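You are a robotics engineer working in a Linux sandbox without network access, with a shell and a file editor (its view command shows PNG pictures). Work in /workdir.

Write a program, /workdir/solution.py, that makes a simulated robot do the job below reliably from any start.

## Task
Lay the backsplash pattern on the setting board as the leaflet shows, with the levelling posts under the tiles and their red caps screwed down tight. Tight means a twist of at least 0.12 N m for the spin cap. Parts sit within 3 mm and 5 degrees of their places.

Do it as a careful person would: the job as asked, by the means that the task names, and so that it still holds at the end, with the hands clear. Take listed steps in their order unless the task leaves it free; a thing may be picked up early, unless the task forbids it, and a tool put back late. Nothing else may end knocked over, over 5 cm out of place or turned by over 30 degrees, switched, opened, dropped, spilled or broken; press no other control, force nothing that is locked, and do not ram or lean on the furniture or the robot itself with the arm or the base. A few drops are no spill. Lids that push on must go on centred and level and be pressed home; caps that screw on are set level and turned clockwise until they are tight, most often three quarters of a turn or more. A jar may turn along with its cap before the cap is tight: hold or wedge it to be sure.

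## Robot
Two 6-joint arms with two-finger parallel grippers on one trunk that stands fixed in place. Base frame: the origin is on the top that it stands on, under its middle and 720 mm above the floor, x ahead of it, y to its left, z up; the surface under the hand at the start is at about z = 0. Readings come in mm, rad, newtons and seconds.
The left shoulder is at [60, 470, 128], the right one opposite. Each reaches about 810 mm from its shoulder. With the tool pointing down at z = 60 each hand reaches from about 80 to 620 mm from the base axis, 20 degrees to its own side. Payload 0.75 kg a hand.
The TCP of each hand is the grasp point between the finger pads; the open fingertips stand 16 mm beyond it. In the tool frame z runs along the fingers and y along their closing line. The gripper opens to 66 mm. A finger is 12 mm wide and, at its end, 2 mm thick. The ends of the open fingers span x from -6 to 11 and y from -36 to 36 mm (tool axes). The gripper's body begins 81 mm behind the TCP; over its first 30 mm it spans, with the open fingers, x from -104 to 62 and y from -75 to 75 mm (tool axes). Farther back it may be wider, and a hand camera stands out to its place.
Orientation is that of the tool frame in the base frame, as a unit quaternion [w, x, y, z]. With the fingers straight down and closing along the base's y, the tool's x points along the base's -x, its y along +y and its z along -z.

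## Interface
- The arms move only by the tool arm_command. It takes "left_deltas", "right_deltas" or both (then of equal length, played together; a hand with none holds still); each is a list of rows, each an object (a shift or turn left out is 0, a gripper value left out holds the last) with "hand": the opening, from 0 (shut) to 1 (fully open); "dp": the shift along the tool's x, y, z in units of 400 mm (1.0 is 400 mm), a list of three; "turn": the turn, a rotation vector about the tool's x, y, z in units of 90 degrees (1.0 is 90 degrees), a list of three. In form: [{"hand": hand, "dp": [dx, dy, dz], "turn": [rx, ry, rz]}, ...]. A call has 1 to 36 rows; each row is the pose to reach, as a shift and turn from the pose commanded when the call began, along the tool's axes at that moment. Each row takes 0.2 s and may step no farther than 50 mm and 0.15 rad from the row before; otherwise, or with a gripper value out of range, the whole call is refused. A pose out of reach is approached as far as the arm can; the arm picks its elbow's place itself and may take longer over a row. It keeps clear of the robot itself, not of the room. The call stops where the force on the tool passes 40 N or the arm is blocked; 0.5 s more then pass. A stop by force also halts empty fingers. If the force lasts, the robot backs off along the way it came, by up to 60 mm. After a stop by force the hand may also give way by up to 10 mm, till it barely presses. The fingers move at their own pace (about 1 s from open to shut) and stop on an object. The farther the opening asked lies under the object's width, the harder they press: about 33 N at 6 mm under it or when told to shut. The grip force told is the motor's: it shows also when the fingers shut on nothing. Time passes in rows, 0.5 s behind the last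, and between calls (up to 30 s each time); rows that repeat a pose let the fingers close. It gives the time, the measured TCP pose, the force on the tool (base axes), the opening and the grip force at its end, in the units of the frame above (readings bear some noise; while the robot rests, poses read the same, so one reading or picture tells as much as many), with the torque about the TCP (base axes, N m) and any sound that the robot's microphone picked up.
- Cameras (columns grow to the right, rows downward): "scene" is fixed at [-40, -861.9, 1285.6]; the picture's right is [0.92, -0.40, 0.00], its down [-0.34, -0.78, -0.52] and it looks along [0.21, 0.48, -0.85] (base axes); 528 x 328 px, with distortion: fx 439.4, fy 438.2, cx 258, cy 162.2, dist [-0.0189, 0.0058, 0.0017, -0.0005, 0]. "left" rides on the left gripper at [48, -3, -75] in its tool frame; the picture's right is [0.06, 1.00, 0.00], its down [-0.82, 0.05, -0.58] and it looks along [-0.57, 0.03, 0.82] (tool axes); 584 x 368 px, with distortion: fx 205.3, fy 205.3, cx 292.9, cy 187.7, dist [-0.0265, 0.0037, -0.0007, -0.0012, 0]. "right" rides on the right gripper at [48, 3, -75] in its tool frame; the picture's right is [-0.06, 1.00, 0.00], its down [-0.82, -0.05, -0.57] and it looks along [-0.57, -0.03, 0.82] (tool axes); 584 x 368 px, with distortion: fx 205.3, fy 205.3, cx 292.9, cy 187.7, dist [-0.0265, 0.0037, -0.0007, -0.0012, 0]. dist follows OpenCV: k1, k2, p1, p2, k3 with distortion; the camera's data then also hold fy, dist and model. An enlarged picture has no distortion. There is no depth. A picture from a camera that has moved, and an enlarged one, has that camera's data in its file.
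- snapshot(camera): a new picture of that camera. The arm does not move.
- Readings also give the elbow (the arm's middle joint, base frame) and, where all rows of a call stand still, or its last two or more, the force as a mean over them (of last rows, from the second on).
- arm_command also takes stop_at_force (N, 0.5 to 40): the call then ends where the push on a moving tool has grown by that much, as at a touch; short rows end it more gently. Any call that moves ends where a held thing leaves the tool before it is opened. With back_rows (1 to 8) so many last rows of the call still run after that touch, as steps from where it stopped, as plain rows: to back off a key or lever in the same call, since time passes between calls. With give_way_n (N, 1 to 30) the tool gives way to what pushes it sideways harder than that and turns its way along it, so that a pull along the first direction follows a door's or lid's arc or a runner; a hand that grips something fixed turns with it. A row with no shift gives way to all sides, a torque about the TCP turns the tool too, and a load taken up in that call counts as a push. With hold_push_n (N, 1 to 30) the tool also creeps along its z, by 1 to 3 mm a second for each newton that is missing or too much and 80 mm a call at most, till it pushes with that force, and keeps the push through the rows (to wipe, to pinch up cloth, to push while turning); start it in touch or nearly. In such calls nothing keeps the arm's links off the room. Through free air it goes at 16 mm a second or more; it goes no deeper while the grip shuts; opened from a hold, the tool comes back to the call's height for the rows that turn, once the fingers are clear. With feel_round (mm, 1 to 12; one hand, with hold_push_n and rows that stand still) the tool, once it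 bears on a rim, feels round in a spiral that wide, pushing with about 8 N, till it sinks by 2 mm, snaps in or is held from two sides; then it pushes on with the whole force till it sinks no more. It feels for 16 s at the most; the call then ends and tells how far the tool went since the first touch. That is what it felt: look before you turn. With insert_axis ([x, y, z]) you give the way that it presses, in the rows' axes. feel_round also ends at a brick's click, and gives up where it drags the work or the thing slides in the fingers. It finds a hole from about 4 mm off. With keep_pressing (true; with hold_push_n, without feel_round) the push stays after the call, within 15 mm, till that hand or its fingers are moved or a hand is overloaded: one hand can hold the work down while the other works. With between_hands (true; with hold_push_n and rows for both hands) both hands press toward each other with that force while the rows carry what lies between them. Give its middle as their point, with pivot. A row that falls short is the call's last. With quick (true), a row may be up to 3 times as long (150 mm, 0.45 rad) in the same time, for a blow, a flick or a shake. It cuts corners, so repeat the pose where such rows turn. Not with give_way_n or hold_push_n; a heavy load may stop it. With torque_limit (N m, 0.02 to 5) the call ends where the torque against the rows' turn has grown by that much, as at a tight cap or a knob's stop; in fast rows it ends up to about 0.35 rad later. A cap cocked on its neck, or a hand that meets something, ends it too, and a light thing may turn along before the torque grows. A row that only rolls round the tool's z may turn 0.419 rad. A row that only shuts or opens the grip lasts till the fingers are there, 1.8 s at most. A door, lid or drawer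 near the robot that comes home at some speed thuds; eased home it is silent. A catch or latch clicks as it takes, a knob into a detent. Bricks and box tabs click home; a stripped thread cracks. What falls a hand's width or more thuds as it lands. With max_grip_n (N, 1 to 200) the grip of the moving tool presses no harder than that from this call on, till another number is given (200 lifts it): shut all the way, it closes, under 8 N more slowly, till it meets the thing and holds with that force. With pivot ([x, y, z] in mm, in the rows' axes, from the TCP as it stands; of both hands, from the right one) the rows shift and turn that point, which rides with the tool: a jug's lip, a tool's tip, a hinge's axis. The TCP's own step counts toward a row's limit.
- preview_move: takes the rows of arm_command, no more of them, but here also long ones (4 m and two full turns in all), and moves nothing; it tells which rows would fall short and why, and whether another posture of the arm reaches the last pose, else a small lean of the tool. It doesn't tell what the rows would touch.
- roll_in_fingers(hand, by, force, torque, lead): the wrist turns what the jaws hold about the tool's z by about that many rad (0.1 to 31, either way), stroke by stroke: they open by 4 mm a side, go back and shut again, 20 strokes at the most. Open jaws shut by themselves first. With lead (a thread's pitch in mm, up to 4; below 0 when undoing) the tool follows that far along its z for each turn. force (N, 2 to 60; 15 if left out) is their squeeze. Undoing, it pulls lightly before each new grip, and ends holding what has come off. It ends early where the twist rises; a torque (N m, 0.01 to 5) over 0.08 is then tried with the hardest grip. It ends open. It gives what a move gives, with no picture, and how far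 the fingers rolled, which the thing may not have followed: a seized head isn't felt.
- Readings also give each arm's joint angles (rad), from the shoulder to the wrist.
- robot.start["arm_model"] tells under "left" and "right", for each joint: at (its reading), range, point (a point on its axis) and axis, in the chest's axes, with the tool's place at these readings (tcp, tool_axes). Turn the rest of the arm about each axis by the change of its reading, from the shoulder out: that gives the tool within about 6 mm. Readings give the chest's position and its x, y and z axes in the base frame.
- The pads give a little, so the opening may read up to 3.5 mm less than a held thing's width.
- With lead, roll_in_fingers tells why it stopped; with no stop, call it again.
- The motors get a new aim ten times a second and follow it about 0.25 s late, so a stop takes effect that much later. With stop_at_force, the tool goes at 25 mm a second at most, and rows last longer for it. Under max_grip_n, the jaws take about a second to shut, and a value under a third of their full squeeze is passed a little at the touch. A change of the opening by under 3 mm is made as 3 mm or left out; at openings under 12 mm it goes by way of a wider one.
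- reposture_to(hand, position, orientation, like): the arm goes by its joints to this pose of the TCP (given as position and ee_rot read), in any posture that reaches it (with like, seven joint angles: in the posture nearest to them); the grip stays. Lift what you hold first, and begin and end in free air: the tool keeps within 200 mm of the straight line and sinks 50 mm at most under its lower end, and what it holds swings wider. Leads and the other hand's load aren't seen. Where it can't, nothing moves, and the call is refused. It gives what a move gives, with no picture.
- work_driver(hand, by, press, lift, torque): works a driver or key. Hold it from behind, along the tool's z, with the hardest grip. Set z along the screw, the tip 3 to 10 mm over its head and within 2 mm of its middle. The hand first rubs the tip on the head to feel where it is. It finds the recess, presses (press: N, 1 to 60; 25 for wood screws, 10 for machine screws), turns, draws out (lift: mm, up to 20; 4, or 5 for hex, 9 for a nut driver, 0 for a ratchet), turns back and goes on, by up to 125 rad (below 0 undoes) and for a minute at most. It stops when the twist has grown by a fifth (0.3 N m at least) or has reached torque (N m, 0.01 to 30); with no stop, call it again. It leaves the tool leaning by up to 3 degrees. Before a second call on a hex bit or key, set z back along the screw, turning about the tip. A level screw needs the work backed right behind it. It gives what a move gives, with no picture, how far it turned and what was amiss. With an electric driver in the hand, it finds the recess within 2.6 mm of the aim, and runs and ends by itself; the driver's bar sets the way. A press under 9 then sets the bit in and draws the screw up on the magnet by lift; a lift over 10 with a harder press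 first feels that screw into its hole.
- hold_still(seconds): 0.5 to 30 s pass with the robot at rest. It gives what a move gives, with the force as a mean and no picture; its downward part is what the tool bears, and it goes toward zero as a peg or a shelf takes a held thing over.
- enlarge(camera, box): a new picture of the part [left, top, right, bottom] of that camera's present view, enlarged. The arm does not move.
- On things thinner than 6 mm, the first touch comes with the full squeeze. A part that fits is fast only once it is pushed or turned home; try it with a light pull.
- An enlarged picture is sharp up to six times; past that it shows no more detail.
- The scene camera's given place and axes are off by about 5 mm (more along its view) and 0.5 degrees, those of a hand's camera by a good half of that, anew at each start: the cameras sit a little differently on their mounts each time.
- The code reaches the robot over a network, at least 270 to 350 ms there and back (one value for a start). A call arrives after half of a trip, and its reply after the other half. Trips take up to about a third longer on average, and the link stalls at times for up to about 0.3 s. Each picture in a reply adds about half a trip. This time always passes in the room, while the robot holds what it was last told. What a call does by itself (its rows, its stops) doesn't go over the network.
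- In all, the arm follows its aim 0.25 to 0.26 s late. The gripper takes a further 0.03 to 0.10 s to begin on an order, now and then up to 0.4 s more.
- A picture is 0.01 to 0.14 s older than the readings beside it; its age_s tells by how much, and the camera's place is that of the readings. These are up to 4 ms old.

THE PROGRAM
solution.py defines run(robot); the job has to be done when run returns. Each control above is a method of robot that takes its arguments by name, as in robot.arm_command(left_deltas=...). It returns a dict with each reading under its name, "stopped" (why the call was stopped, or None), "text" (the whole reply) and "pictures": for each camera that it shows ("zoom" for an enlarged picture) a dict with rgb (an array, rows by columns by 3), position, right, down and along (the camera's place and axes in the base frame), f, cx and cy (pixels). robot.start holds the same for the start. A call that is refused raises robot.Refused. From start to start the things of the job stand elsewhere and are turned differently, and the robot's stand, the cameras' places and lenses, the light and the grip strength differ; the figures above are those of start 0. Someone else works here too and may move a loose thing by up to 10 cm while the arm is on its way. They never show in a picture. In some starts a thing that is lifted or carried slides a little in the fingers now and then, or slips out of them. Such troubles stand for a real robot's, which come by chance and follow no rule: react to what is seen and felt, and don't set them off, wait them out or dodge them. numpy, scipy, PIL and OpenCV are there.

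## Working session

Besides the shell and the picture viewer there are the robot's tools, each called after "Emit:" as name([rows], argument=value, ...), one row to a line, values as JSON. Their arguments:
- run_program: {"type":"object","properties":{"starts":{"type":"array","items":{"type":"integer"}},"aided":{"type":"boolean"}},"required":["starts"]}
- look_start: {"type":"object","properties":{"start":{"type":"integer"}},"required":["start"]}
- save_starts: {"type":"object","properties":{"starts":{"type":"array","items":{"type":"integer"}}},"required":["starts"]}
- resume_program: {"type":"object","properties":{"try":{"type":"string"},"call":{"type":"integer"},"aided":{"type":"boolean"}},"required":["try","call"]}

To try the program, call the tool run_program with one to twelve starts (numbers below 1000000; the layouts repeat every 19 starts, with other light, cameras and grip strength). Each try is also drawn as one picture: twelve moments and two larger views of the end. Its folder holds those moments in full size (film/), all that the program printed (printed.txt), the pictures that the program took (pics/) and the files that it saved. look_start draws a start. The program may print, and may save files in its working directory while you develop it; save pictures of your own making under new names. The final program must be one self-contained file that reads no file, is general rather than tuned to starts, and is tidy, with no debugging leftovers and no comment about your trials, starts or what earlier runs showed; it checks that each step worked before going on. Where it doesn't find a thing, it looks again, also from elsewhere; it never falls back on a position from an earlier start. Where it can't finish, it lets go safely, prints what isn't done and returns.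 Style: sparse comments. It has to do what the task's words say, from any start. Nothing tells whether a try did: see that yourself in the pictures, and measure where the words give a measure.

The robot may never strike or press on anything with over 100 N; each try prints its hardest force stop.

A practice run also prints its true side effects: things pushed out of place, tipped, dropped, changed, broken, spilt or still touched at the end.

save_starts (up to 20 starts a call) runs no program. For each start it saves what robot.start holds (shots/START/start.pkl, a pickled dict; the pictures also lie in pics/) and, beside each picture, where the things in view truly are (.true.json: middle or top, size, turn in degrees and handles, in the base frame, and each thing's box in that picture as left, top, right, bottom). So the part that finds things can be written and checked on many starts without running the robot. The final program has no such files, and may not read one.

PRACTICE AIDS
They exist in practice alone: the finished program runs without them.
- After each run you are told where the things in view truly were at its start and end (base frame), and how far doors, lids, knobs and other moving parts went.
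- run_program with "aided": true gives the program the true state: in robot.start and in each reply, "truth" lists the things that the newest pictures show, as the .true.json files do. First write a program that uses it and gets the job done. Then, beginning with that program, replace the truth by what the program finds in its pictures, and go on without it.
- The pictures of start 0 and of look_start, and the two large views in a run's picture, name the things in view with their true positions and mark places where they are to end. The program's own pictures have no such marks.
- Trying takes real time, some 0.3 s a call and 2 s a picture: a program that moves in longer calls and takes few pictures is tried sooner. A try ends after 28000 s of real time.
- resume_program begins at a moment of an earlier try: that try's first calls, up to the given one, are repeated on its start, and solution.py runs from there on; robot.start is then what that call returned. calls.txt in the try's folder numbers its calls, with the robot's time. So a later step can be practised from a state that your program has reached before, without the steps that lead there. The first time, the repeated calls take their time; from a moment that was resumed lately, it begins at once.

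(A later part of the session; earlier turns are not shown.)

```bash
cd /workdir && cat src/30_shapes.py src/40_view.py src/55_parts.py
```

```text
# ---------------------------------------------------------------- shapes

class Solid:
    """A convex body with points strung along its edges."""

    def __init__(self, corners, gap=2.5, crease=0.55):
        self.corners = np.array(corners, float)
        hull = ConvexHull(self.corners)
        self.planes = np.unique(hull.equations.round(5), axis=0)
        points, ways, faces = [], [], []
        for i, simplex in enumerate(hull.simplices):
            for k, j in enumerate(hull.neighbors[i]):
                if j < i or hull.equations[i, :3] @ hull.equations[j, :3] > 0.9999:
                    continue
                a, b = self.corners[np.delete(simplex, k)]
                length = np.linalg.norm(b - a)
                count = int(np.clip(round(length / gap), 1, 25))
                for t in (np.arange(count) + 0.5) / count:
                    points.append(a + (b - a) * t)
                    ways.append((b - a) / length)
                    faces.append(hull.equations[[i, j], :3])
        self.points, self.ways, self.faces = np.array(points), np.array(ways), np.array(faces)
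        self.sharp = (self.faces[:, 0] * self.faces[:, 1]).sum(1) < np.cos(crease)

    def hides(self, eye, X, grow=0.0):
        """Whether the body lies between the eye and the points (all in its own frame)."""
        start = self.planes[:, :3] @ eye + self.planes[:, 3] - grow
        rate = (X - eye) @ self.planes[:, :3].T
        t = -start / np.where(np.abs(rate) < 1e-9, 1e-9, rate)
        enter = np.where(rate < 0, t, 0).max(1)
        leave = np.where(rate >= 0, t, 1).min(1)
        return enter < np.minimum(leave, 1)


def box(x, y, z0, z1):
    return [(a * x / 2, b * y / 2, z) for a in (-1, 1) for b in (-1, 1) for z in (z0, z1)]


def turned(profile, sides=32):
    angles = np.arange(sides) * 2 * np.pi / sides
    return [(r * np.cos(a), r * np.sin(a), z) for r, z in profile for a in angles]


class Shape:
    """A part as convex solids. Its frame has z up from the middle of its foot; the fingers close along y."""

    def __init__(self, name, solids, size=(1, 1, 1), period=0.0, width=None):
        self.name, self.solids, self.size, self.period = name, solids, np.array(size, float), period
        self.width = width or self.size[1]

    def edges(self, eye):
        """Points, directions and outline flags of the edges seen from the eye."""
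        found = []
        for solid in self.solids:
            front = np.einsum('nkc,nc->nk', solid.faces, eye - solid.points) > 0
            outline = front[:, 0] != front[:, 1]
            seen = outline | (front.all(1) & solid.sharp)
            for other in self.solids:
                if other is not solid:
                    seen &= ~other.hides(eye, solid.points, -0.15)
                    outline &= ~other.hides(eye, eye + (solid.points - eye) * 3)
            found.append((solid.points[seen], solid.ways[seen], outline[seen]))
        return [np.concatenate(column) for column in zip(*found)]

    def hides(self, eye, X, grow=0.0):
        return np.any([solid.hides(eye, X, grow) for solid in self.solids], axis=0)


def trim_corners():
    corners = []
    for x, radius in ((62.6, 8.9), (63.7, 7.7)):
        arc = [(radius * np.cos(a), 11 + radius * np.sin(a)) for a in np.linspace(0, np.pi, 13)]
        corners += [(end * x, y, z) for end in (-1, 1) for y, z in arc + [(-radius, 0), (radius, 0)]]
    return corners


def glaze(x, y):
    return Solid(box(x, y, 4, 11) + box(x - 2, y - 2, 12, 12)[::2], 2.0, 1.0)


LONG = Shape('long tile', [glaze(101, 48)], (101, 48, 12), np.pi)
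SQUARE = Shape('square tile', [glaze(48, 48)], (48, 48, 12), np.pi / 2)
TRIM = Shape('pencil trim', [Solid(trim_corners(), 1.2, 1.0)], (127.5, 18, 20), np.pi)
POST = Shape('levelling post', [Solid(box(24, 30, 0, 2.1), 1.2), Solid(box(16.3, 3.7, 2.1, 10.7) + box(8, 2.1, 13.7, 13.7)[::2], 1.2),
                                Solid(turned([(2, 13.7), (2, 35.3), (1.3, 36.2)], 24), 1.5, 1.0)], (24, 30, 36.2), np.pi, 3.7)
CAP = Shape('spin cap', [Solid(turned([(19, 0), (19, 2.7), (13.5, 10.9)], 64), 2.5, 1.2),
                         Solid(turned([(13.2, 10.9), (13.2, 30)], 40), 2.0), Solid(turned([(2.45, 30), (2.45, 30.1)], 16))], (38, 38, 30), 0.0, 26.4)


# Sections of a finger in the tool's frame: z, least and greatest x, thickness.
FINGER = np.array([(16, -3.2, 8.5, 2), (-20, -16, 18.5, 13), (-45, -26, 26, 21), (-62, -22, 24, 23)], float)


def finger(side, opening, grow=0.0):
    """Corners of a finger's hull in the tool's frame."""
    return np.array([(x, side * (opening / 2 + y), z + grow) for z, x0, x1, thick in FINGER
                     for x in (x0 - grow, x1 + grow) for y in (-grow, thick + grow)])

# ---------------------------------------------------------------- pictures

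class View:
    """A picture of a hand camera with the arm's joint angles at that moment."""

    def __init__(self, picture, arm):
        self.arm, self.q, self.opening, self.holding = arm, arm.q.copy(), arm.opening, arm.load is not None
        self.rgb = np.asarray(picture['rgb'])[..., :3]
        self.height, self.width = self.rgb.shape[:2]
        self.focal = np.array([picture['f'], picture.get('fy') or picture['f']])
        self.centre = np.array([picture['cx'], picture['cy']])
        self.dist = np.zeros(5) if picture.get('dist') is None else np.array(picture['dist'], float)
        r, g, b = np.moveaxis(np.log(self.rgb.astype(np.float32) + 20), -1, 0)
        self.colour = np.dstack([(r + g + b) / 3, r - g, b - g])
        self.warmth = r - b
        self.locate()

    def locate(self, tool=None):
        self.tool = self.arm.tool_at(self.q) if tool is None else tool
        self.camera = self.tool @ self.arm.mount
        self.eye = self.camera[:3, 3]

    def project(self, X):
        """Pixels of points given in the camera's frame."""
        z = np.maximum(X[..., 2], 1e-3)
        x, y = X[..., 0] / z, X[..., 1] / z
        k1, k2, p1, p2, k3 = self.dist
        r = np.minimum(x * x + y * y, 4.0)
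        g = 1 + r * (k1 + r * (k2 + r * k3))
        bent = [x * g + 2 * p1 * x * y + p2 * (r + 2 * x * x), y * g + p1 * (r + 2 * y * y) + 2 * p2 * x * y]
        return np.stack(bent, -1) * self.focal + self.centre

    def pixels(self, X):
        return self.project(apply(inv(self.camera), X))

    def inside(self, uv, margin=0.0):
        return ((uv >= margin) & (uv <= (self.width - 1 - margin, self.height - 1 - margin))).all(-1)

    def clear(self, blockers=(), grow=1.0):
        """Mask of the pixels that neither the fingers nor the blockers (shape, pose) cover."""
        mask = np.ones((self.height, self.width), np.uint8)
        for side in (-1, 1):
            self.paint(mask, apply(self.tool, finger(side, self.opening, grow)), 0)
        if self.holding:
            self.paint(mask, apply(self.tool @ flat(2, 0), box(24, self.opening + 3.5, -24, 14)), 1)
        for shape, T in blockers:
            for solid in shape.solids:
                self.paint(mask, apply(T, solid.corners + grow * np.sign((solid.corners - solid.corners.mean(0)).round(2))), 0)
        return mask

    def paint(self, mask, corners, value):
        local = apply(inv(self.camera), corners)
        local = local[local[:, 2] > 4]
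        if len(local) > 2:
            outline = cv2.convexHull(np.clip(self.project(local), -2e4, 2e4).astype(np.float32))
            cv2.fillConvexPoly(mask, outline.round().astype(np.int32), value)


def sample(image, uv, nearest=False):
    grid = uv.reshape(-1, uv.shape[-2], 2).astype(np.float32)
    mode, border = (cv2.INTER_NEAREST, cv2.BORDER_CONSTANT) if nearest else (cv2.INTER_LINEAR, cv2.BORDER_REPLICATE)
    return cv2.remap(image, grid, None, mode, borderMode=border).reshape(uv.shape[:-1] + image.shape[2:])


def frame_at(view, X, ways):
    """Pixels of edge points with the edges' directions and normals in the picture."""
    uv = view.pixels(X)
    along = view.pixels(X + 0.1 * ways) - uv
    along /= np.linalg.norm(along, axis=1, keepdims=True) + 1e-12
    return uv, along, along[:, ::-1] * (-1, 1)


class Marks:
    """Points of a model, each with the places along its normal where the picture shows an edge."""

    def __init__(self, view, points, normals, places, weights, unit):
        self.view, self.points, self.normals = view, points, normals
        self.places, self.weights, self.unit = places, weights, unit

    def misses(self, T):
        """Distances to the edges in mm, for the model at T."""
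        at = (self.view.pixels(apply(T, self.points)) * self.normals).sum(1)
        return (at[:, None] - self.places) / self.unit[:, None]

    def slopes(self, T):
        here = self.misses(T)[:, 0]
        return np.stack([(self.misses(T @ twist(d))[:, 0] - here) / d.sum() for d in np.diag([0.01] * 3 + [1e-4] * 3)], 1)

    def matches(self, T, width):
        """The likeliest edge of each point: its distance and weight."""
        misses = self.misses(T)
        weights = self.weights / (1 + (misses / width) ** 2) ** 2
        rows, best = np.arange(len(misses)), weights.argmax(1)
        return misses[rows, best], weights[rows, best]


def adjust(marks, poses, prior, limits, width, rounds=3, noise=0.6):
    """Moves the model onto the marks of each view. limits tell how far it may lie from the prior, in its own axes;
    its poses in the views may differ by what the cameras' places are in doubt."""
    count = len(marks)
    doubt = np.kron(np.ones((count, count)), np.diag(np.square(limits))) + np.diag(np.tile(WOBBLE, count) ** 2) * (count > 1)
    for _ in range(rounds):
        H = np.linalg.inv(doubt)
        g = H @ np.concatenate([untwist(inv(prior) @ T) for T in poses])
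        for m, T, own in zip(marks, poses, np.arange(len(g)).reshape(-1, 6)):
            J = m.slopes(T)
            miss, weight = m.matches(T, width)
            H[np.ix_(own, own)] += J.T @ (J * weight[:, None]) / noise ** 2
            g[own] += J.T @ (weight * miss) / noise ** 2
        poses = [T @ twist(step) for T, step in zip(poses, -np.linalg.solve(H, g).reshape(-1, 6))]
    return poses


def spread(across, height, tilt, turn):
    return np.r_[across, across, height, np.radians([tilt, tilt, turn])]


WOBBLE = spread(0.3, 0.2, 0.15, 0.1)


def edge_marks(view, T, points, ways, middle, reach, clear, judge, choices=3):
    """Finds colour steps within reach mm of the model's edges; judge(inner, outer, index) rates each by its two sides."""
    X = apply(T, points)
    uv, along, normal = frame_at(view, X, ways @ T[:3, :3].T)
    normal = normal * np.sign(((uv - view.pixels(apply(T, middle))) * normal).sum(1) + 1e-9)[:, None]
    depth = apply(inv(view.camera), X)[:, 2]
    keep = np.nonzero((depth > 20) & view.inside(uv, 2) & (sample(clear, uv, True) > 0))[0]
    if len(keep) < 5:
        return None
    uv, along, normal, unit = uv[keep], along[keep], normal[keep], view.focal[0] / depth[keep]
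    step = max(0.5, np.median(unit) / 8)
    count = int(reach * np.median(unit) / step) + 8
    k = np.arange(-count, count + 1)
    line = uv[:, None] + normal[:, None] * (k * step)[:, None]
    profile = np.mean([sample(view.colour, line + along[:, None] * d * step) for d in (-4, -2, 0, 2, 4)], axis=0)
    slope = np.linalg.norm(ndimage.gaussian_filter1d(profile, 1.5, axis=1, order=1) * (1, 1.3, 1.3), axis=2)
    usable = ndimage.minimum_filter1d(sample(clear, line, True), 5, axis=1, mode='constant') > 0
    peak = (slope >= np.roll(slope, 1, 1)) & (slope > np.roll(slope, -1, 1)) & usable
    peak[:, :6] = peak[:, -6:] = False
    floor = 2.0 * np.median(slope) + 0.006
    rating = peak * slope ** 2 / (slope ** 2 + floor ** 2)
    smooth = ndimage.uniform_filter1d(profile, 3, axis=1)
    rating = rating * judge(np.roll(smooth, 5, 1), np.roll(smooth, -5, 1), keep)
    rows, best = np.arange(len(keep))[:, None], np.argsort(-rating, axis=1)[:, :choices]
    before, at, after = (slope[rows, np.clip(best + d, 0, 2 * count)] for d in (-1, 0, 1))
    fine = np.clip((after - before) / np.maximum(4 * at - 2 * before - 2 * after, 1e-9), -0.5, 0.5)
    places = (uv * normal).sum(1)[:, None] + (k[best] + fine) * step
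    return Marks(view, points[keep], normal, places, rating[rows, best], unit)


def search(marks, T, limits, width=0.6, samples=500, rounds=7):
    """Best small motion of the model onto its marks, by sampling ever more narrowly."""
    rng = np.random.default_rng(0)
    slopes = np.concatenate([m.slopes(T) for m in marks]).astype(np.float32)
    misses = np.concatenate([m.misses(T) for m in marks]).astype(np.float32)
    weights = np.concatenate([m.weights for m in marks]).astype(np.float32)
    some = slice(None, None, max(1, len(slopes) // 150))
    slopes, misses, weights = slopes[some], misses[some], weights[some]
    elite, size = np.zeros((1, 6)), np.array(limits)
    for _ in range(rounds):
        moves = np.r_[elite, elite[rng.integers(len(elite), size=samples)] + rng.normal(size=(samples, 6)) * size]
        blur = max(width, 0.3 * np.sqrt(np.mean(np.square(slopes @ np.diag(size)).sum(1))))
        gaps = (moves.astype(np.float32) @ slopes.T)[..., None] + misses
        scores = (weights / (1 + (gaps / blur) ** 2)).max(2).mean(1) - 0.004 * np.square(moves / limits).sum(1)
        elite, size = moves[np.argsort(-scores)[:12]], size * 0.55
    return T @ twist(elite[0])

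# ---------------------------------------------------------------- parts

def face_points(shape, count):
    marks = np.linspace(-1, 1, count) * {POST: 0.42, CAP: 0.24}.get(shape, 0.33)
    return np.dstack(np.meshgrid(marks, marks, [0.06 if shape is POST else 0.95])).reshape(-1, 3) * shape.size


def face_colour(view, shape, T, clear):
    """Median colour of the part's top as the view shows it, or None."""
    uv = view.pixels(apply(T, face_points(shape, 9)))
    shown = sample(clear, uv, True) > 0
    return np.median(sample(view.colour, uv)[shown], axis=0) if shown.sum() >= 5 else None


def likeness(colours, own, shading=0.6):
    gap = colours - own
    return np.exp(-0.5 * (np.square(gap[..., 1:]).sum(-1) / (0.1 + 0.3 * np.hypot(*own[1:])) ** 2 + (gap[..., 0] / shading) ** 2))


def part_marks(view, shape, T, reach, clear, own):
    seen = face_colour(view, shape, T, clear)
    own = own if seen is None else seen
    if own is None:
        return None
    points, ways, outline = shape.edges(apply(inv(T), view.eye))

    def judge(inner, outer, index):
        fits = 0.25 + 0.75 * np.clip(0.3 + 1.5 * (likeness(inner, own) - likeness(outer, own)), 0, 1)
        return np.where(outline[index, None], fits, 0.4)

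    return edge_marks(view, T, points, ways, shape.size * UP / 2, reach, clear, judge)


def fit_part(views, shape, prior, limits, blockers=(), own=None):
    """Pose of a part near the prior, the share of its edges that the views confirm, and how well they do."""
    masks, poses = {view: view.clear(blockers) for view in views}, [prior] * len(views)
    for reach in (2.5 * max(limits[:2]) + 0.7 * limits[5] * shape.size[0] + 1.1, 2.0, 1.2):
        marks = [part_marks(view, shape, T, reach, masks[view], own) for view, T in zip(views, poses)]
        if not any(marks):
            return prior, 0.0, 0.0
        views, poses, marks = zip(*[(m.view, T, m) for T, m in zip(poses, marks) if m])
        width = max(0.35, 0.8 / np.median(np.concatenate([m.unit for m in marks])))
        if reach > 2:
            poses = [search(marks, prior, limits, 1.5 * width)] * len(marks)
        poses = adjust(marks, poses, prior, limits, width * (2 if reach > 2 else 1), noise=2 * width)
    found = np.concatenate([m.matches(T, 2 * width)[1] for m, T in zip(marks, poses)])
    return prior @ twist(np.mean([untwist(inv(prior) @ T) for T in poses], axis=0)), np.mean(found > 0.2), found.mean()


def grain(view, unit, clear):
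    """Field of the picture's edge directions, as doubled angles; unit is the pixels to a millimetre."""
    smooth = cv2.GaussianBlur(view.colour * np.float32([1, 1.3, 1.3]), (0, 0), max(0.7, 0.25 * unit))
    du, dv = (cv2.Sobel(smooth, -1, *d, scale=0.125) for d in ((1, 0), (0, 1)))
    power = (du * du + dv * dv).sum(2)
    field = np.dstack([(du * du - dv * dv).sum(2), 2 * (du * dv).sum(2)])
    return (field * (clear / (power + 9 * np.median(power) + (0.03 / unit) ** 2))[..., None]).astype(np.float32)


def evidence(views, shape, poses, own, blur, blockers=()):
    """How well the views show the part at each of the poses, which come with like ones next to each other."""
    edges, colours = np.zeros(len(poses)), np.zeros(len(poses))
    for view in views:
        clear = view.clear(blockers)
        unit = view.focal[0] / np.linalg.norm(poses[:, :3, 3].mean(0) - view.eye)
        field = cv2.GaussianBlur(grain(view, unit, clear), (0, 0), blur * unit)
        alike = np.where(clear, likeness(view.colour, own, 0.3), 0.5).astype(np.float32)
        for batch in np.array_split(np.arange(len(poses)), len(poses) // 300 + 1):
            points, ways, _ = shape.edges(apply(inv(poses[batch[len(batch) // 2]]), view.eye))
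            some = slice(None, None, len(points) // (90 if len(poses) > 100 else 1000) + 1)
            local = (inv(view.camera) @ poses[batch])[:, :3].astype(np.float32)
            uv, ahead, face = (view.project(X.astype(np.float32) @ local[..., :3].transpose(0, 2, 1) + local[:, None, :, 3])
                               for X in (points[some], points[some] + 0.5 * ways[some], face_points(shape, 4)))
            du, dv = np.moveaxis(ahead - uv, -1, 0)
            found = sample(field, uv, True)
            edges[batch] += ((found[..., 0] * (dv * dv - du * du) - 2 * found[..., 1] * du * dv) / (du * du + dv * dv + 1e-9)).mean(1)
            colours[batch] += sample(alike, face).mean(1)
    return edges / len(views) * (1 if shape is POST else 0.2 + 0.8 * colours / len(views))


def locate(views, shape, poses, own, limits, blockers=(), likely=None, count=5):
    """The pose among these that explains the views best, refined, with the share of its edges that they confirm."""
    scores, corners = evidence(views, shape, poses, own, 1.0, blockers), np.array(box(*shape.size[:2], 0, shape.size[2]))
    places, starts = poses[:, :3, :3] @ corners.T + poses[:, :3, 3:], [] if likely is None else [likely]
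    while len(starts) < count and scores.max() > -1:
        starts.append(poses[scores.argmax()])
        scores[np.linalg.norm(places - places[scores.argmax()], axis=1).max(1) < 3.5] = -1
    fits = [fit_part(views, shape, T, limits, blockers, own) for T in starts]
    ratings = [quality * evidence(views, shape, T[None], own, 0.6, blockers)[0] for T, _, quality in fits]
    ratings[0] *= 1.0 if likely is None else 1.15
    return fits[np.argmax(ratings)][:2]


def variants(T, **ranges):
    """The pose shifted along and turned about its own axes by all combinations of the ranges (mm and degrees)."""
    axes = [np.asarray(ranges.get(name, [0.0]), float) for name in ('x', 'y', 'z', 'roll', 'pitch', 'yaw')]
    moves = np.stack(np.meshgrid(*axes, indexing='ij'), -1).reshape(-1, 6)
    poses = np.tile(np.eye(4), (len(moves), 1, 1))
    poses[:, :3, :3], poses[:, :3, 3] = Rotation.from_rotvec(moves[:, 3:], degrees=True).as_matrix(), moves[:, :3]
    return T @ poses


def steps(limit, step):
    count = int(limit / step)
    return np.arange(-count, count + 1) * step
```

```bash
cd /workdir && cat src/60_survey.py; cat dev/rec.py dev/j1.py dev/mk.sh dev/final.sh; ls dev runs
```

```text
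# ---------------------------------------------------------------- survey

KINDS = {'post': POST, 'trim': TRIM, 'green': LONG, 'white': LONG, 'orange': SQUARE, 'blue': SQUARE, 'cap': CAP}
STOCK = {'post': 3, 'trim': 2, 'green': 3, 'white': 3, 'orange': 2, 'blue': 1, 'cap': 3}
# Brightness, red and blue of the parts against the table's.
COLOURS = {'post': (-0.03, 0.06, -0.07), 'trim': (-0.11, -0.24, 0.28), 'green': (0.22, -0.04, -0.29), 'white': (0.5, 0.06, -0.07),
           'orange': (0.0, 0.6, -0.47), 'blue': (-0.07, -0.27, 0.29), 'cap': (-0.22, 0.9, -0.18)}

BOARD = Shape('board', [Solid(box(*BOARD_SIZE, -BED_HEIGHT, 0), 500)])
EASEL_FRONT, EASEL_SLOPE = 230.0, 1.85
EASEL = Shape('leaflet', [Solid([(EASEL_FRONT + x, y, z - BED_HEIGHT) for y in (-215, 215)
                                 for x, z in ((0, 0), (205, 0), (205, 205 * EASEL_SLOPE))], 500)])
ARM_FOOT = Shape('arm foot', [Solid(turned([(r, 0), (r, z)], 16), 500) for r, z in ((108, 22), (66, 78), (52, 170))])
MAST = Shape('mast', [Solid(turned([(62, 0), (62, 50)], 16), 500), Solid(turned([(40, 0), (40, 600)], 16), 500)])


def rib_solids():
    ends = [((x, y), (x_next, y)) for x, x_next, ribs in zip(ROW_RIBS, ROW_RIBS[1:], CROSS_RIBS) for y in ribs]
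    for x in ROW_RIBS:
        ys = sorted([-132.5, 132.5] + [y + gap for at, y in RECESSES if at == x for gap in (-13.75, 13.75)])
        ends += [((x, a), (x, b)) for a, b in zip(ys[::2], ys[1::2])]
    return [Solid([np.add(corner, (*end, 0)) for end in pair for corner in box(RIB_WIDTH, RIB_WIDTH, 0, RIB_HEIGHT)], 500) for pair in ends]


SPACERS = Shape('ribs', rib_solids())


def fixtures(board):
    return [(BOARD, board), (EASEL, board), (MAST, np.eye(4))] + [(ARM_FOOT, flat(*shoulder(name)[:2])) for name in SIDE]


class Part:
    def __init__(self, kind, T, score=1.0):
        self.kind, self.shape, self.pose, self.score = kind, KINDS[kind], T, score
        self.failed, self.colour, self.held = [], None, None

    @property
    def at(self):
        return self.pose[:2, 3]

    @property
    def astray(self):
        """Whether it lies anywhere but flat on the table."""
        return self.pose[2, 3] > 2.5 or tilt_of(self.pose) > 0.05

    def sits_at(self, place):
        """Whether it is down in that place; for a cap, whether it is on the stem there."""
        off = inv(place) @ self.pose
        if self.shape is CAP:
            return np.hypot(*off[:2, 3]) < 3 and off[2, 3] < 14 and tilt_of(off) < 0.2
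        foot = np.array(box(*self.shape.size[:2], 0, 0))
        gaps = apply(off @ flat(0, 0, 0, wrap(yaw_of(off), self.shape.period) - yaw_of(off)), foot) - foot
        return np.abs(gaps[:, :2]).max() < 2.6 and gaps[:, 2].max() < 1.8 and gaps[:, 2].mean() < 1.2

    def covers(self, xy, margin=10.0):
        return (np.abs(apply(inv(self.pose), [*xy, self.pose[2, 3]])[:2]) < self.shape.size[:2] / 2 + margin).all()


class Grid:
    """A top view's cells over a rectangle of the table."""

    def __init__(self, low, high, cell):
        self.low, self.cell = np.array(low, float), cell
        self.xy = np.dstack(np.meshgrid(*(np.arange(a, b, cell) for a, b in zip(low, high)), indexing='ij'))
        self.shape = self.xy.shape[:2]

    def fill(self, image, corners, value):
        cells = (corners[:, :2] - self.low)[:, ::-1] / self.cell
        cv2.fillConvexPoly(image, (cv2.convexHull(cells.astype(np.float32)) * 16).round().astype(np.int32), value, shift=4)

    def cover(self, things):
        image = np.zeros(self.shape, np.uint8)
        for shape, T in things:
            for solid in shape.solids:
                self.fill(image, apply(T, solid.corners), 1)
        return image > 0


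def ramp(value, low, high):
    return np.clip((value - low) / (high - low), 0, 1)


def colour_share(kind, colour):
    """How well colours, taken against the table's, fit a kind of part."""
    light, red, blue = np.moveaxis(colour, -1, 0)
    if kind == 'white':
        return ramp(light, 0.1, 0.3) * ramp(blue, -0.24, -0.16) * ramp(blue - red, 0.1, 0.0)
    if kind == 'green':
        return ramp(-blue - 1.5 * np.maximum(red, 0), 0.08, 0.2)
    if kind == 'orange':
        return ramp(red, 0.15, 0.35) * ramp(-blue - 0.45 * red, -0.05, 0.05)
    if kind == 'cap':
        return ramp(red, 0.2, 0.45) * ramp(-blue - 0.45 * red, 0.05, -0.05)
    return ramp(blue - red, 0.05, 0.2)


def top_view(views, grid, height, fixed):
    """Colours at a height above the table, taken against the table's own, and where they are known."""
    X = np.dstack([grid.xy, np.full(grid.shape, height)])
    free = ~grid.cover(fixed)
    total, weights = np.zeros(X.shape, np.float32), np.zeros(grid.shape, np.float32)
    for view in views:
        local = apply(inv(view.camera), X)
        uv, distance = view.project(local), np.linalg.norm(local, axis=2)
        seen = (sample(view.clear(fixed, 2.0), uv, True) > 0) & (local[..., 2] > 40) & (distance < 2.2 * view.eye[2]) & free
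        if seen.sum() > 500:
            colour = sample(view.colour, uv)
            weight = seen * (300 / distance) ** 6
            total += (colour - np.median(colour[seen][::7], axis=0)) * weight[..., None]
            weights += weight
    colour, known = total / (weights[..., None] + 1e-9), weights > 0
    coarse = ndimage.median_filter(colour[::8, ::8], size=(13, 13, 1), mode='nearest')
    return (colour - cv2.resize(coarse, grid.shape[::-1])) * known[..., None], known


def outline_box(grid, size, yaw, grow=0.0):
    half = int(np.hypot(*size[:2]) / 2 / grid.cell) + 8
    xy = np.dstack(np.mgrid[-half:half + 1, -half:half + 1]) * grid.cell @ rot(2, yaw)[:2, :2]
    return np.abs(xy) - size[:2] / 2 - grow


def peaks(grid, scores, yaws, floor, count):
    best, found = cv2.GaussianBlur(scores.max(0), (0, 0), 1.0), []
    while len(found) < count and best.max() > floor:
        i, j = np.unravel_index(best.argmax(), best.shape)
        found.append((flat(*grid.xy[i, j], 0, yaws[scores[:, i, j].argmax()]), best[i, j]))
        best[np.linalg.norm(grid.xy - grid.xy[i, j], axis=2) < 20] = 0
    return found


def coloured_spots(kind, grid, colour):
    shape, share = KINDS[kind], colour_share(kind, colour).astype(np.float32)
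    yaws = np.arange(0, shape.period, np.radians(7.5)) if shape.period else [0.0]
    scores = []
    for yaw in yaws:
        outside = outline_box(grid, shape.size, yaw)
        outside = outside.max(2) if shape.period else np.linalg.norm(outside + shape.size[:2] / 2, axis=2) - 15
        inner, rim = outside < -1, np.abs(outside - (6 if shape.period else 16)) < 3
        scores.append(cv2.filter2D(share, -1, (inner / inner.sum() - rim / rim.sum()).astype(np.float32)))
    return peaks(grid, np.array(scores), yaws, 0.3, 2 * STOCK[kind] + 3)


def post_spots(grid, colour, free):
    """Places where straight edges frame a plate of the post's size."""
    slopes = [cv2.Sobel(cv2.GaussianBlur(colour * (1, 2, 2), (0, 0), 0.7), -1, *d, scale=0.125) for d in ((0, 1), (1, 0))]
    power = (slopes[0] ** 2 + slopes[1] ** 2).sum(2)
    yaws, scores = np.radians(np.arange(0, 180, 10)), []
    for yaw in yaws:
        outside, score = outline_box(grid, POST.size, yaw), 0
        for axis, way in enumerate(rot(2, yaw)[:2, :2].T):
            facing = ((slopes[0] * way[0] + slopes[1] * way[1]) ** 2).sum(2)
            side = (np.abs(outside[..., axis]) < 1.2) & (outside[..., 1 - axis] < -1)
            edge = (2 * facing - power) / (power + 0.02 ** 2) * free
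            score = score + cv2.filter2D(edge.astype(np.float32), -1, (side / side.sum() / 2).astype(np.float32))
        scores.append(score * free)
    return peaks(grid, np.array(scores), yaws, 0.15, 9)


def nearest_views(views, T, blockers, count=3):
    middle = apply(T, [[0, 0, 10]])
    shown = [v for v in views if apply(inv(v.camera), middle)[0, 2] > 40 and sample(v.clear(blockers, 4.0), v.pixels(middle), True)[0]]
    return sorted(shown, key=lambda v: np.linalg.norm(v.eye - middle))[:count]


def distinct(candidates, floor):
    parts = []
    for part in sorted(candidates, key=lambda part: -part.score):
        if part.score > floor and not any(part.covers(other.at) or other.covers(part.at) for other in parts):
            parts.append(part)
    return parts


def find_parts(views, grid, fixed):
    """The loose parts that the views show on the table."""
    colour, known = top_view(views, grid, 12.0, fixed)
    found = []
    for kind, shape in KINDS.items():
        for T, score in coloured_spots(kind, grid, colour) if shape is not POST else ():
            limits = spread(2, 0.5, 0.1, 4) if shape.period else spread(4, 0.5, 0.1, 0.1)
            T, share, _ = fit_part(nearest_views(views, T, fixed), shape, T, limits, fixed)
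            found.append(Part(kind, T, score * (share if shape.period else 0.5 + 0.5 * share)))
    parts, posts = distinct(found, 0.3), []
    colour, known = top_view(views, grid, 2.0, fixed)
    taken = ndimage.binary_dilation(grid.cover([(p.shape, p.pose) for p in parts]), iterations=4)
    for T, score in post_spots(grid, colour, ndimage.binary_erosion(known, iterations=2) & ~taken):
        middle = colour[np.linalg.norm(grid.xy - T[:2, 3], axis=2) < 11]
        grey = ramp(np.linalg.norm(np.median(middle, axis=0)[1:] - COLOURS['post'][1:]), 0.12, 0.05)
        shaded = 0.5 + 0.5 * ramp(np.percentile(middle[:, 0], 5), 0.0, -0.1)
        if grey > 0:
            near = nearest_views(views, T, fixed)
            fits = [fit_part(near, POST, T @ flat(0, 0, 0, turn), spread(2, 0.5, 0.1, 5), fixed) for turn in (0, np.pi / 2)]
            T, share, _ = max(fits, key=lambda fit: fit[2])
            posts.append(Part('post', T, 2 * score * share * grey * shaded))
    return parts + distinct(posts, 0.2)

import pickle as _pk, time as _tm, os as _os, traceback as _tb, io as _io
np.set_printoptions(precision=2, suppress=True, linewidth=200)
class Rec:
    def __init__(s, robot): s._r = robot; s.start = robot.start; s.Refused = robot.Refused; s.log = [('start', {}, robot.start)]; s.t0 = _tm.time(); s.n = 0
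    def __getattr__(s, name):
        def f(**k):
            s.n += 1
            r = getattr(s._r, name)(**k); s.log.append((name, k, r)); return r
        return f
    def note(s, what, *a): s.log.append(('note', what, a))
    def save(s): _pk.dump(s.log, open('log.pkl', 'wb'))
_out = open('out.txt', 'w')
def say(*a): print(*a, file=_out, flush=True)
def job_state(job):
    pt = lambda p: (p.kind, p.pose, p.score)
    return dict(board=job.board, loose=[pt(p) for p in job.loose], laid=[pt(p) for p in job.laid.values()], numbers=list(job.laid), out=[a.name for a in job.out],
                arms={a.name: (a.base, a.offset, a.mount, a.told_mount, a.lag) for a in job.arms})
def restore(job, st):
    job.board = st['board']; job.loose = [Part(*p) for p in st['loose']]; job.laid = dict(zip(st.get('numbers', range(17)), [Part(*p) for p in st['laid']]))
    job.out = {a for a in job.arms if a.name in st['out']}
    for a in job.arms: a.base, a.offset, a.mount, a.told_mount, a.lag = st['arms'][a.name]
_seen = set()
def checkpoint(job):
    if len(job.laid) in _seen: return
    _seen.add(len(job.laid))
    job.robot.note('state', job_state(job)); say('CHECKPOINT', len(job.laid), 'call', job.robot.n)
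    _pk.dump(job_state(job), open('state%d.pkl' % len(job.laid), 'wb'))
DEG = np.array([1, 1, 1, 57.3, 57.3, 57.3])
def extra(arm): return [l[:150] for l in arm.reply['text'].split('\n') if not l.startswith(('left_', 'right_', 'chest', 'time')) and 'joints allow' not in l]
_run = run
def run(robot):
    robot = Rec(robot)
    try:
        _run(robot)
    finally:
        robot.save(); print('real', round(_tm.time() - robot.t0))
#!/bin/bash
# mk.sh probe.py : solution = src + rec + probe
cd /workdir; cat src/*.py dev/rec.py "$@" > solution.py; python3 -c "import ast;ast.parse(open('solution.py').read())"
#!/bin/bash
# final.sh [out] : the tidy program = src without the debug lines
cd /workdir; out=${1:-solution.py}
cat src/*.py | grep -v -E '^\s*(say\(|self\.robot\.note\(|checkpoint\()' > $out; python3 dev/lint.py $out
dev:
ana1.py
ana2.py
ana3.py
ana4.py
ana5.py
ana6.py
b_hand.py
b_plan.py
b_search.py
b_survey.py
base.py
bench.py
calib007.pkl
caps.py
draw.py
e1.py
final.sh
hand_truth.py
ik0.py
j1.py
kin0.py
last_full.py
lib.py
lint.py
mk.sh
mont.py
odd.py
p10.py
p2.py
p3.py
p4.py
p5.py
p6.py
p7.py
p8.py
p9.py
rec.py
recal.py
show_hand.py
show_note.py
src_v1
src_v2
src_v3
src_v4
stiff.py
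trace.py
track.py
vis0.py
worlds

runs:
002_start0
003_start0
004_start11
004_start16
004_start6
005_start6
006_start6
007_start0
007_start1
007_start11
007_start13
007_start14
007_start18
007_start2
007_start3
007_start4
007_start5
007_start7
007_start9
008_start6
008_start8
009_start3
010_start1
010_start11
010_start14
010_start3
011_start14
012_start0
013_start0
013_start1
013_start14
013_start3
014_start10
014_start11
014_start12
014_start13
014_start15
014_start2
014_start4
014_start5
014_start6
014_start7
014_start8
014_start9
015_start0
016_start11
016_start12
016_start13
016_start16
016_start17
016_start18
016_start2
016_start21
016_start31
016_start35
016_start36
016_start37
```

```bash
cd /workdir && for s in 11 12; do echo "== $s"; grep -n -E "cap down|stroke|sits|search|SLIP|BLOCK|cap \[" runs/016_start$s/out.txt | tail -45 | cut -c1-170; done; cat dev/caps.py dev/trace.py dev/stiff.py | head -120
```

```text
== 11
16:  sits True
28:  search 9 2 share 0.93 [-0.2  -0.11 -0.03  0.02 -0.37 -0.05] z 19.0
29:  sits True
46:  search 9 2 share 0.73 [ 1.1   0.86  0.69  0.39 -0.31 -0.09] z 19.7
47:  sits True
61:  search 9 2 share 0.63 [-2.8   0.31  2.01  0.26  2.39 -0.51] z 24.0
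62:  sits False
72:  search 9 2 share 0.78 [-0.07 -0.36  0.07  0.02 -0.66 -0.04] z 22.1
73:  sits True
84:  search 9 2 share 1.00 [ 0.14  0.62  0.35  0.31 -0.42  0.11] z 22.3
85:  sits True
96:  search 9 2 share 0.92 [-0.15 -0.1   0.04  0.27 -0.19  0.08] z 22.0
97:  sits True
108:  search 9 2 share 0.81 [ 0.57 -0.01 -0.18  0.04  0.45  0.01] z 21.8
109:  sits True
120:  search 9 2 share 0.98 [-0.59  0.48 -0.06  0.11 -0.25  0.02] z 21.9
121:  sits True
139:  search 9 2 share 0.68 [-0.79 -0.33  0.21  0.01  0.01 -0.02] z 22.2
140:  sits True
151:  search 9 2 share 0.93 [-0.3  -0.4   0.23  0.27  0.45 -0.06] z 22.2
152:  sits True
163:  search 9 2 share 0.98 [ 0.38  0.41 -0.24  0.13  0.05 -0.02] z 21.8
164:  sits True
182:  search 9 2 share 0.94 [ 0.37 -0.21  0.01  0.06  0.15  0.04] z 22.0
183:  sits True
194:  search 9 2 share 0.87 [-0.6  -0.26 -0.24  0.16 -0.09 -0.02] z 21.8
195:  sits True
206:  search 9 2 share 0.94 [-0.42 -0.57 -0.3   0.07  0.16 -0.  ] z 21.7
207:  sits True
209:1320 cap [177 163] left (np.float64(-2.7), 0.0) 0 play 14 7.0 8 cost 0.0 to [301  49] True
216:  cap down [-0.22 -0.16 -4.52  0.04 -0.13 -0.38]
217:  search 9 2 share 0.75 [ 0.22  0.41  3.5   0.16 -0.26 -0.  ] z 37.5
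218:  sits True
219:  stroke False wrist 2.70 [-0.58 -0.12  2.66] 24.9
220:  stroke False wrist 2.71 [-0.47  0.54  1.58] 24.9
221:  stroke False wrist 2.70 [-0.36  0.45  1.42] 24.6
222:  stroke False wrist 2.70 [-0.09 -0.43  2.87] 23.2
226:  stroke True wrist -1.70 [-0.09  1.09 -1.93] 23.2
227:  search 9 2 share 0.82 [ 0.16  0.64 -0.63 -0.24 -0.73 -0.  ] z 33.4
228:  sits True
230:1531 cap [ 408 -330] right (np.float64(-2.7), 0.0) 0 play 14 7.0 8 cost 0.0 to [ 299 -109] True
237:  cap down [-1.27 -1.23 -9.49 -0.38  0.1   0.41]
238:  search 9 2 share 0.20 [ 3.33  4.57 -0.26 -0.04  0.07 -0.  ] z 33.7
239:  search 55 3 share 0.19 [ 22.28   4.75 -21.21  -0.23  -0.4    0.  ] z 34.0
240:  search 90 3 share 0.20 [ 23.54   7.62 -21.37  -0.24  -0.53   0.  ] z 33.8
== 12
104:  search 9 2 share 0.94 [-0.55 -0.52  0.24 -0.    0.37  0.08] z 22.2
105:  sits True
112:  SLIP [391.58 167.35  67.21] [-56.14 145.43  -0.56] ['stopped in row 18 (left hand): the held thing left the tool; the commanded pose is now the measured one']
113:  search 55 3 share 0.93 [ -1.29   6.08   3.88   1.66  -7.54 -20.42] z 37.5
123:  search 9 2 share 0.96 [ 0.56  0.52  0.06 -0.21 -0.31 -0.02] z 22.1
124:  sits True
142:  search 9 2 share 0.85 [-0.5  -0.39 -0.32  0.19 -0.31  0.18] z 21.7
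143:  sits True
161:  search 9 2 share 0.95 [-0.37 -0.48  0.13 -0.1  -0.13 -0.03] z 22.1
162:  sits True
170:  BLOCKED the fingers have no room at the place
182:  search 9 2 share 0.83 [ 0.3   1.1  -0.18 -0.02  0.11  0.04] z 21.8
183:  sits True
201:  search 9 2 share 0.95 [ 0.55  0.21 -0.26 -0.02  0.   -0.13] z 21.7
202:  sits True
213:  search 9 2 share 0.83 [-0.72  0.13 -0.06  0.08  0.04  0.26] z 21.9
214:  sits True
225:  search 9 2 share 0.90 [ 0.31 -0.57 -0.5   0.08  0.34  0.03] z 21.5
226:  sits True
228:1254 cap [504 174] left (np.float64(-2.7), 0.0) 0 play 14 7.0 8 cost 0.0 to [298 155] True
235:  cap down [-0.05  0.35 -4.8   0.02 -0.09  0.54]
236:  search 9 2 share 0.95 [-0.14 -0.02  4.77  0.   -0.03  0.  ] z 38.8
237:  sits True
238:  stroke False wrist 2.70 [-1.13 -0.12  2.73] 23.1
239:  stroke False wrist 2.70 [0.25 0.44 1.75] 23.1
240:  stroke False wrist 2.70 [-0.76  0.36  1.25] 23.1
243:  stroke True wrist 2.37 [-0.6   0.07  1.58] 23.1
244:  search 9 2 share 0.90 [ 0.42 -0.07 -0.54  0.17 -0.21 -0.  ] z 33.5
245:  sits True
247:1432 cap [ 409 -142] right (np.float64(-2.7), 0.0) 0 play 14 7.0 8 cost 0.0 to [299  -3] True
254:  cap down [-1.04 -0.84 -9.37 -0.27  0.07  0.21]
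255:  search 9 2 share 0.91 [-0.3   0.37  5.03  0.05  0.    0.  ] z 39.0
256:  sits True
257:  stroke False wrist 2.70 [-0.31 -1.32  1.46] 23.4
258:  stroke False wrist 2.70 [-0.6   0.49  1.86] 23.1
259:  stroke False wrist 2.70 [ 0.4  -0.39 -1.57] 23.1
262:  stroke True wrist 2.74 [-0.58  0.42  1.08] 23.1
263:  search 9 2 share 0.83 [ 0.63 -0.62  1.55 -0.06  1.12  0.  ] z 35.5
264:  sits True
267:  stroke True wrist -2.66 [ 0.12 -0.6   2.01] 23.4
268:  search 9 2 share 0.92 [ 0.41  0.4   3.17 -1.02  1.22  0.  ] z 37.2
269:  sits True
272:  stroke True wrist -2.56 [0.53 0.23 0.76] 24.1
273:  search 9 2 share 0.89 [ 0.33  0.24  3.06 -0.74  0.4   0.  ] z 37.1
274:  sits True
exec(open('/workdir/dev/lib.py').read())
run,s,a,b=sys.argv[1],int(sys.argv[2]),int(sys.argv[3]),int(sys.argv[4])
log,arms,B,notes,views=job_log(run,s); prev=None
for i,(n,k,r) in enumerate(log):
    if n!='arm_command': continue
    name='left' if 'left_deltas' in k else 'right'; arm=arms[name]; arm.read(r)
    if a<=i<=b:
        rows=k[name+'_deltas']; T=arm.tool; p=min([B@seat(*p) for p in PATTERN[-3:]],key=lambda P:np.linalg.norm(P[:2,3]-T[:2,3]))
        post=[t for t in r.get('truth') or [] if 'post' in t['name'] and np.linalg.norm(p[:2,3]-t['centre'][:2])<15]
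        cap=[t for t in r.get('truth') or [] if 'cap' in t['name'] and np.linalg.norm(p[:2,3]-t['centre'][:2])<15]
        print(i,name[0],len(rows),'h%.0f'%r[name+'_opening'],'w%.2f'%arm.wrist,'tcp',(T[:3,3]-p[:3,3]-UP*34).round(1),'F',np.round(r[name+'_contact_force']).astype(int),'tz %.2f'%r[name+'_wrist_torque'][2],(r['stopped'] or '')[:22],
              *[(t['centre'][2],t['yaw'],t['tilt']) for t in post+cap])
exec(open('/workdir/dev/lib.py').read())
run,s,a,b=sys.argv[1],int(sys.argv[2]),int(sys.argv[3]),int(sys.argv[4])
log,arms,B,notes,views=job_log(run,s)
for i,(n,k,r) in enumerate(log):
    if n!='arm_command':
        if a<=i<=b: print(i,n,k if n=='note' else '')
        continue
    name='left' if 'left_deltas' in k else 'right'; arm=arms[name]; q=arm.q.copy(); arm.read(r)
    if a<=i<=b:
        rows=k[name+'_deltas']; T=arm.tool
        print(i,name[0],len(rows),'h%.0f'%r[name+'_opening'],T[:3,3].round(1),'dq',((arm.q-q)*1e3).round().astype(int),'dp',(np.array(rows[-1]['dp'])*400).round(1),'F',np.round(r[name+'_contact_force']).astype(int),(r['stopped'] or '')[:30])
exec(open('/workdir/dev/lib.py').read())
A=[];Bt=[]
for s in (2,11,12,13,17,18):
    log=pickle.load(open(f'/workdir/runs/016_start{s}/log.pkl','rb')); rb=FakeRobot(log[0][2]); arms={n:Arm(rb,n) for n in SIDE}; last={}
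    def jac(name,q):
        T=forward(name,q); cols=[]
        for d in np.eye(6)*1e-5:
            U=forward(name,q+d); cols.append(np.r_[(U[:3,3]-T[:3,3])/1e3,Rotation.from_matrix(U[:3,:3]@T[:3,:3].T).as_rotvec()]/1e-5)
        return np.stack(cols,1)
    for n,k,r in log:
        if n!='arm_command': continue
        name='left' if 'left_deltas' in k else 'right'; arm=arms[name]; q0=arm.q.copy(); arm.read(r); J=jac(name,arm.q)
        tau=J.T@np.r_[r[name+'_contact_force'],r[name+'_wrist_torque']]
        row=k[name+'_deltas'][-1]; dp=np.array(row['dp'])*400; tn=np.array(row['turn'])*np.pi/2
        if name in last and not r['stopped'] and np.linalg.norm(dp)<14 and np.linalg.norm(tn)<0.06 and 'hand' not in row:
            R=forward(name,q0)[:3,:3]; daim=np.linalg.solve(J,np.r_[R@dp/1e3,R@tn])
            A.append(daim-(arm.q-q0)); Bt.append(tau-last[name])
        last[name]=tau
A=np.array(A);Bt=np.array(Bt); print(len(A))
for j in range(6):
    k=-A[:,j]@Bt[:,j]/(A[:,j]@A[:,j]); print(j,'k %.1f Nm/rad'%k,'resid %.3f'%np.std(Bt[:,j]+k*A[:,j]),'sd %.3f'%Bt[:,j].std(),'friction Nm %.3f'%(k*FRICTION[j]))
```

```bash
cd /workdir && cat src/45_board.py src/50_calib.py; ls runs/016_start11
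```

```text
# ---------------------------------------------------------------- board

BED_HEIGHT = 22.0
BOARD_SIZE = np.array([216.0, 298.0])
ROW_RIBS = (-91, -38, 15, 68, 91)
CROSS_RIBS = ((-132.5, -79.5, 26.5, 132.5), (-132.5, -26.5, 79.5, 132.5), (-132.5, -26.5, 26.5, 132.5), (-132.5, 0, 132.5))
RIB_WIDTH, RIB_HEIGHT = 2.5, 3.5
RECESSES = ((-38, 53), (-38, -106), (15, -53))


def rib_points(step=4.0):
    points, ways = [], []
    for i, x in enumerate(ROW_RIBS):
        joints = np.concatenate(CROSS_RIBS[max(i - 1, 0):i + 1])
        for y in np.arange(-128, 128.1, step):
            if np.abs(joints - y).min() > 5 and not any(x == a and abs(y - b) < 18 for a, b in RECESSES):
                points.append((x, y, RIB_HEIGHT / 2))
                ways.append((0, 1, 0))
    for i, ribs in enumerate(CROSS_RIBS):
        for y in ribs:
            for x in np.arange(ROW_RIBS[i] + 7, ROW_RIBS[i + 1] - 6, step):
                points.append((x, y, RIB_HEIGHT / 2))
                ways.append((1, 0, 0))
    return np.array(points, float), np.array(ways, float)


RIBS, RIB_WAYS = rib_points()


def seek_board(view, cell=2.5):
    """Rough pose of the board and a score, by matching the ribs' pattern in a top view."""
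    xs, ys = np.arange(0, 700, cell), np.arange(-500, 500, cell)
    X = np.dstack(np.meshgrid(xs, ys, [BED_HEIGHT], indexing='ij'))
    uv = view.pixels(X)
    seen = view.inside(uv) & (apply(inv(view.camera), X)[..., 2] > 10)
    top = sample(cv2.GaussianBlur(view.warmth, (0, 0), 0.7), uv)
    top = np.clip(cv2.morphologyEx(top, cv2.MORPH_TOPHAT, np.ones((5, 5), np.uint8)) - 0.08, 0, 0.25) * seen
    top = cv2.GaussianBlur(top.astype(np.float32), (0, 0), 1.3)
    found = []
    for yaw in np.radians(np.arange(-24, 25, 2.0)):
        for scale in (0.94, 1.0, 1.06):
            pattern = np.zeros((141, 141), np.float32)
            cells = np.round(RIBS @ rot(2, yaw).T * scale / cell).astype(int) + 70
            np.add.at(pattern, (cells[:, 0], cells[:, 1]), 1)
            pattern = cv2.GaussianBlur(pattern, (0, 0), 1) - cv2.GaussianBlur(pattern, (0, 0), 5)
            match = cv2.filter2D(top, -1, pattern, borderType=cv2.BORDER_CONSTANT)
            i, j = np.unravel_index(match.argmax(), match.shape)
            found.append((match[i, j], xs[i], ys[j], yaw))
    score, x, y, yaw = max(found)
    return flat(x, y, BED_HEIGHT, yaw), score


def rib_marks(view, T, reach, clear):
    """Finds the orange ribs within about reach mm of where the board at T would show them."""
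    X = apply(T, RIBS)
    uv, along, normal = frame_at(view, X, RIB_WAYS @ T[:3, :3].T)
    foot = np.cross(RIB_WAYS, UP) * RIB_WIDTH
    flanks = np.stack([((view.pixels(apply(T, RIBS + d)) - uv) * normal).sum(1)
                       for d in (foot - UP * RIB_HEIGHT / 2, -foot - UP * RIB_HEIGHT / 2, UP * RIB_HEIGHT / 2)], 1)
    step = np.maximum(np.ptp(flanks, axis=1) / 2, 1.5) / 4
    middle = (flanks.max(1) + flanks.min(1)) / 2
    shown = np.all([sample(clear, uv + normal * (middle + d * step)[:, None], True) > 0 for d in (-5, 0, 5)], axis=0)
    keep = np.nonzero(shown & (apply(inv(view.camera), X)[:, 2] > 20))[0]
    if len(keep) < 5:
        return None
    uv, along, normal, step, middle = uv[keep], along[keep], normal[keep], step[keep], middle[keep]
    count = int(reach * 2) + 12
    k = np.arange(-count, count + 1)
    line = uv[:, None] + normal[:, None] * (middle[:, None] + k * step[:, None])[..., None]
    profile = np.mean([sample(view.warmth, line + (along * d * step[:, None])[:, None]) for d in (-3, -1.5, 0, 1.5, 3)], axis=0)
    smooth = ndimage.uniform_filter1d(profile, 3, axis=1)
    ground = np.maximum(np.roll(smooth, 9, 1), np.roll(smooth, -9, 1))
    within = view.inside(line)
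    ridge = (ndimage.uniform_filter1d(smooth, 7, axis=1) - ground) * np.roll(within, 10, 1) * np.roll(within, -10, 1)
    ridge[:, :11] = ridge[:, -11:] = 0
    rows, best = np.arange(len(keep)), (ridge * (1 - 0.3 * (k / count) ** 2)).argmax(1)
    strength, near = ridge[rows, best], np.arange(-8, 9)
    mass = profile[rows[:, None], np.clip(best[:, None] + near, 0, 2 * count)] - (ground[rows, best] + 0.3 * strength)[:, None]
    mass = np.clip(mass, 0, 0.4 * np.abs(strength)[:, None]) + 1e-9
    places = (uv * normal).sum(1) + (k[best] + mass @ near / mass.sum(1)) * step
    good = strength > max(0.08, 0.3 * np.percentile(strength, 80))
    return Marks(view, RIBS[keep], normal, places[:, None], good[:, None] * 1.0, 1.8 * step)


def fit_board(view, prior, limits, reaches=(4, 3, 2), blockers=()):
    """Pose of the board in one view, with the count and the share of the rib points that agree with it."""
    clear, T, marks = view.clear(blockers), prior, None
    for reach in reaches:
        marks = rib_marks(view, T, reach, clear)
        if marks is None:
            return prior, 0, 0.0
        T, = adjust([marks], [T], prior, limits, max(0.35, reach / 4), 4)
    agree = (np.abs(marks.misses(T)) < 0.6) & (marks.weights > 0)
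    return T, int(agree.sum()), agree.mean()

# ---------------------------------------------------------------- calibration

# Shift from the board's middle, height, yaw and lean of the right hand; mirrored for the left.
CALIBRATION = ((-20, -40, 200, 0, 0), (-110, -70, 150, 0, 0.5), (-50, -70, 105, -0.4, -0.25), (-10, -20, 140, -1.5, 0),
               (0, -60, 110, 0.8, 0), (30, -50, 140, 2.5, 0.25), (-10, -150, 160, 1.4, 0.45), (10, -290, 210, 1.6, 0.55))


def mirrored(arm, x, y, z, yaw=0.0, lean=0.0):
    """A pose given for the right hand, for either hand."""
    s = SIDE[arm.name]
    return pointing_down((x, s * y, z), s * yaw, lean)


def within_reach(arm, T, bend=0.45):
    """The pose drawn toward the arm's shoulder as far as needed, if that helps."""
    back = (shoulder(arm.name) - T[:3, 3]) * (1, 1, 0)
    for share in np.arange(0, 0.6, 0.01):
        nearer = flat(*(back * share)) @ T
        if arm.joints(nearer, bend) is not None:
            return nearer
    return T


class Sighting:
    """The board's pose in the frame of a view's camera, with a matrix that weighs errors in it."""

    def __init__(self, view):
        self.view = view
        guess, _ = seek_board(view)
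        T, count, share = fit_board(view, guess, spread(50, 50, 10, 10), (14, 10, 6, 4, 3, 2))
        self.good = count >= 100 and share > 0.65
        if self.good:
            marks = rib_marks(view, T, 2, view.clear())
            J, weight = marks.slopes(T), marks.matches(T, 0.5)[1]
            doubt = 0.36 * np.linalg.inv(J.T @ (J * weight[:, None])) + np.diag([0.2] * 3 + [1e-3] * 3) ** 2
            self.board, self.whiten = inv(view.camera) @ T, np.linalg.inv(np.linalg.cholesky(doubt))


def calibrate(arm, sightings):
    """Fits the arm's joint offsets and camera mount; returns the board's pose as that arm reckons it."""
    first = sightings[0].view.camera @ sightings[0].board
    level = flat(first[0, 3], first[1, 3], BED_HEIGHT, yaw_of(first))
    loose = np.r_[spread(50, 6, 0.4, 6), spread(4, 6, 0.4, 0.4), 1e-5, 0.02, 0.02, 0.06, 0.06, 0.06]

    def unpack(x):
        x = x * loose
        arm.mount, arm.offset = arm.told_mount @ twist(x[6:12]), x[12:]
        return level @ twist(x[:6])

    def errors(x):
        board = unpack(x)
        seen = [forward(arm.name, s.view.q + arm.offset) @ arm.mount @ s.board for s in sightings]
        return np.concatenate([s.whiten @ untwist(inv(T) @ board) for s, T in zip(sightings, seen)] + [x])

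    return unpack(least_squares(errors, np.zeros(18), loss='soft_l1', f_scale=1.5).x)
calls.txt
film
film.png
log.pkl
out.txt
pics
printed.txt
solution.py
state0.pkl
state1.pkl
state10.pkl
state11.pkl
state12.pkl
state13.pkl
state14.pkl
state15.pkl
state2.pkl
state3.pkl
state4.pkl
state5.pkl
state6.pkl
state7.pkl
state8.pkl
state9.pkl
```

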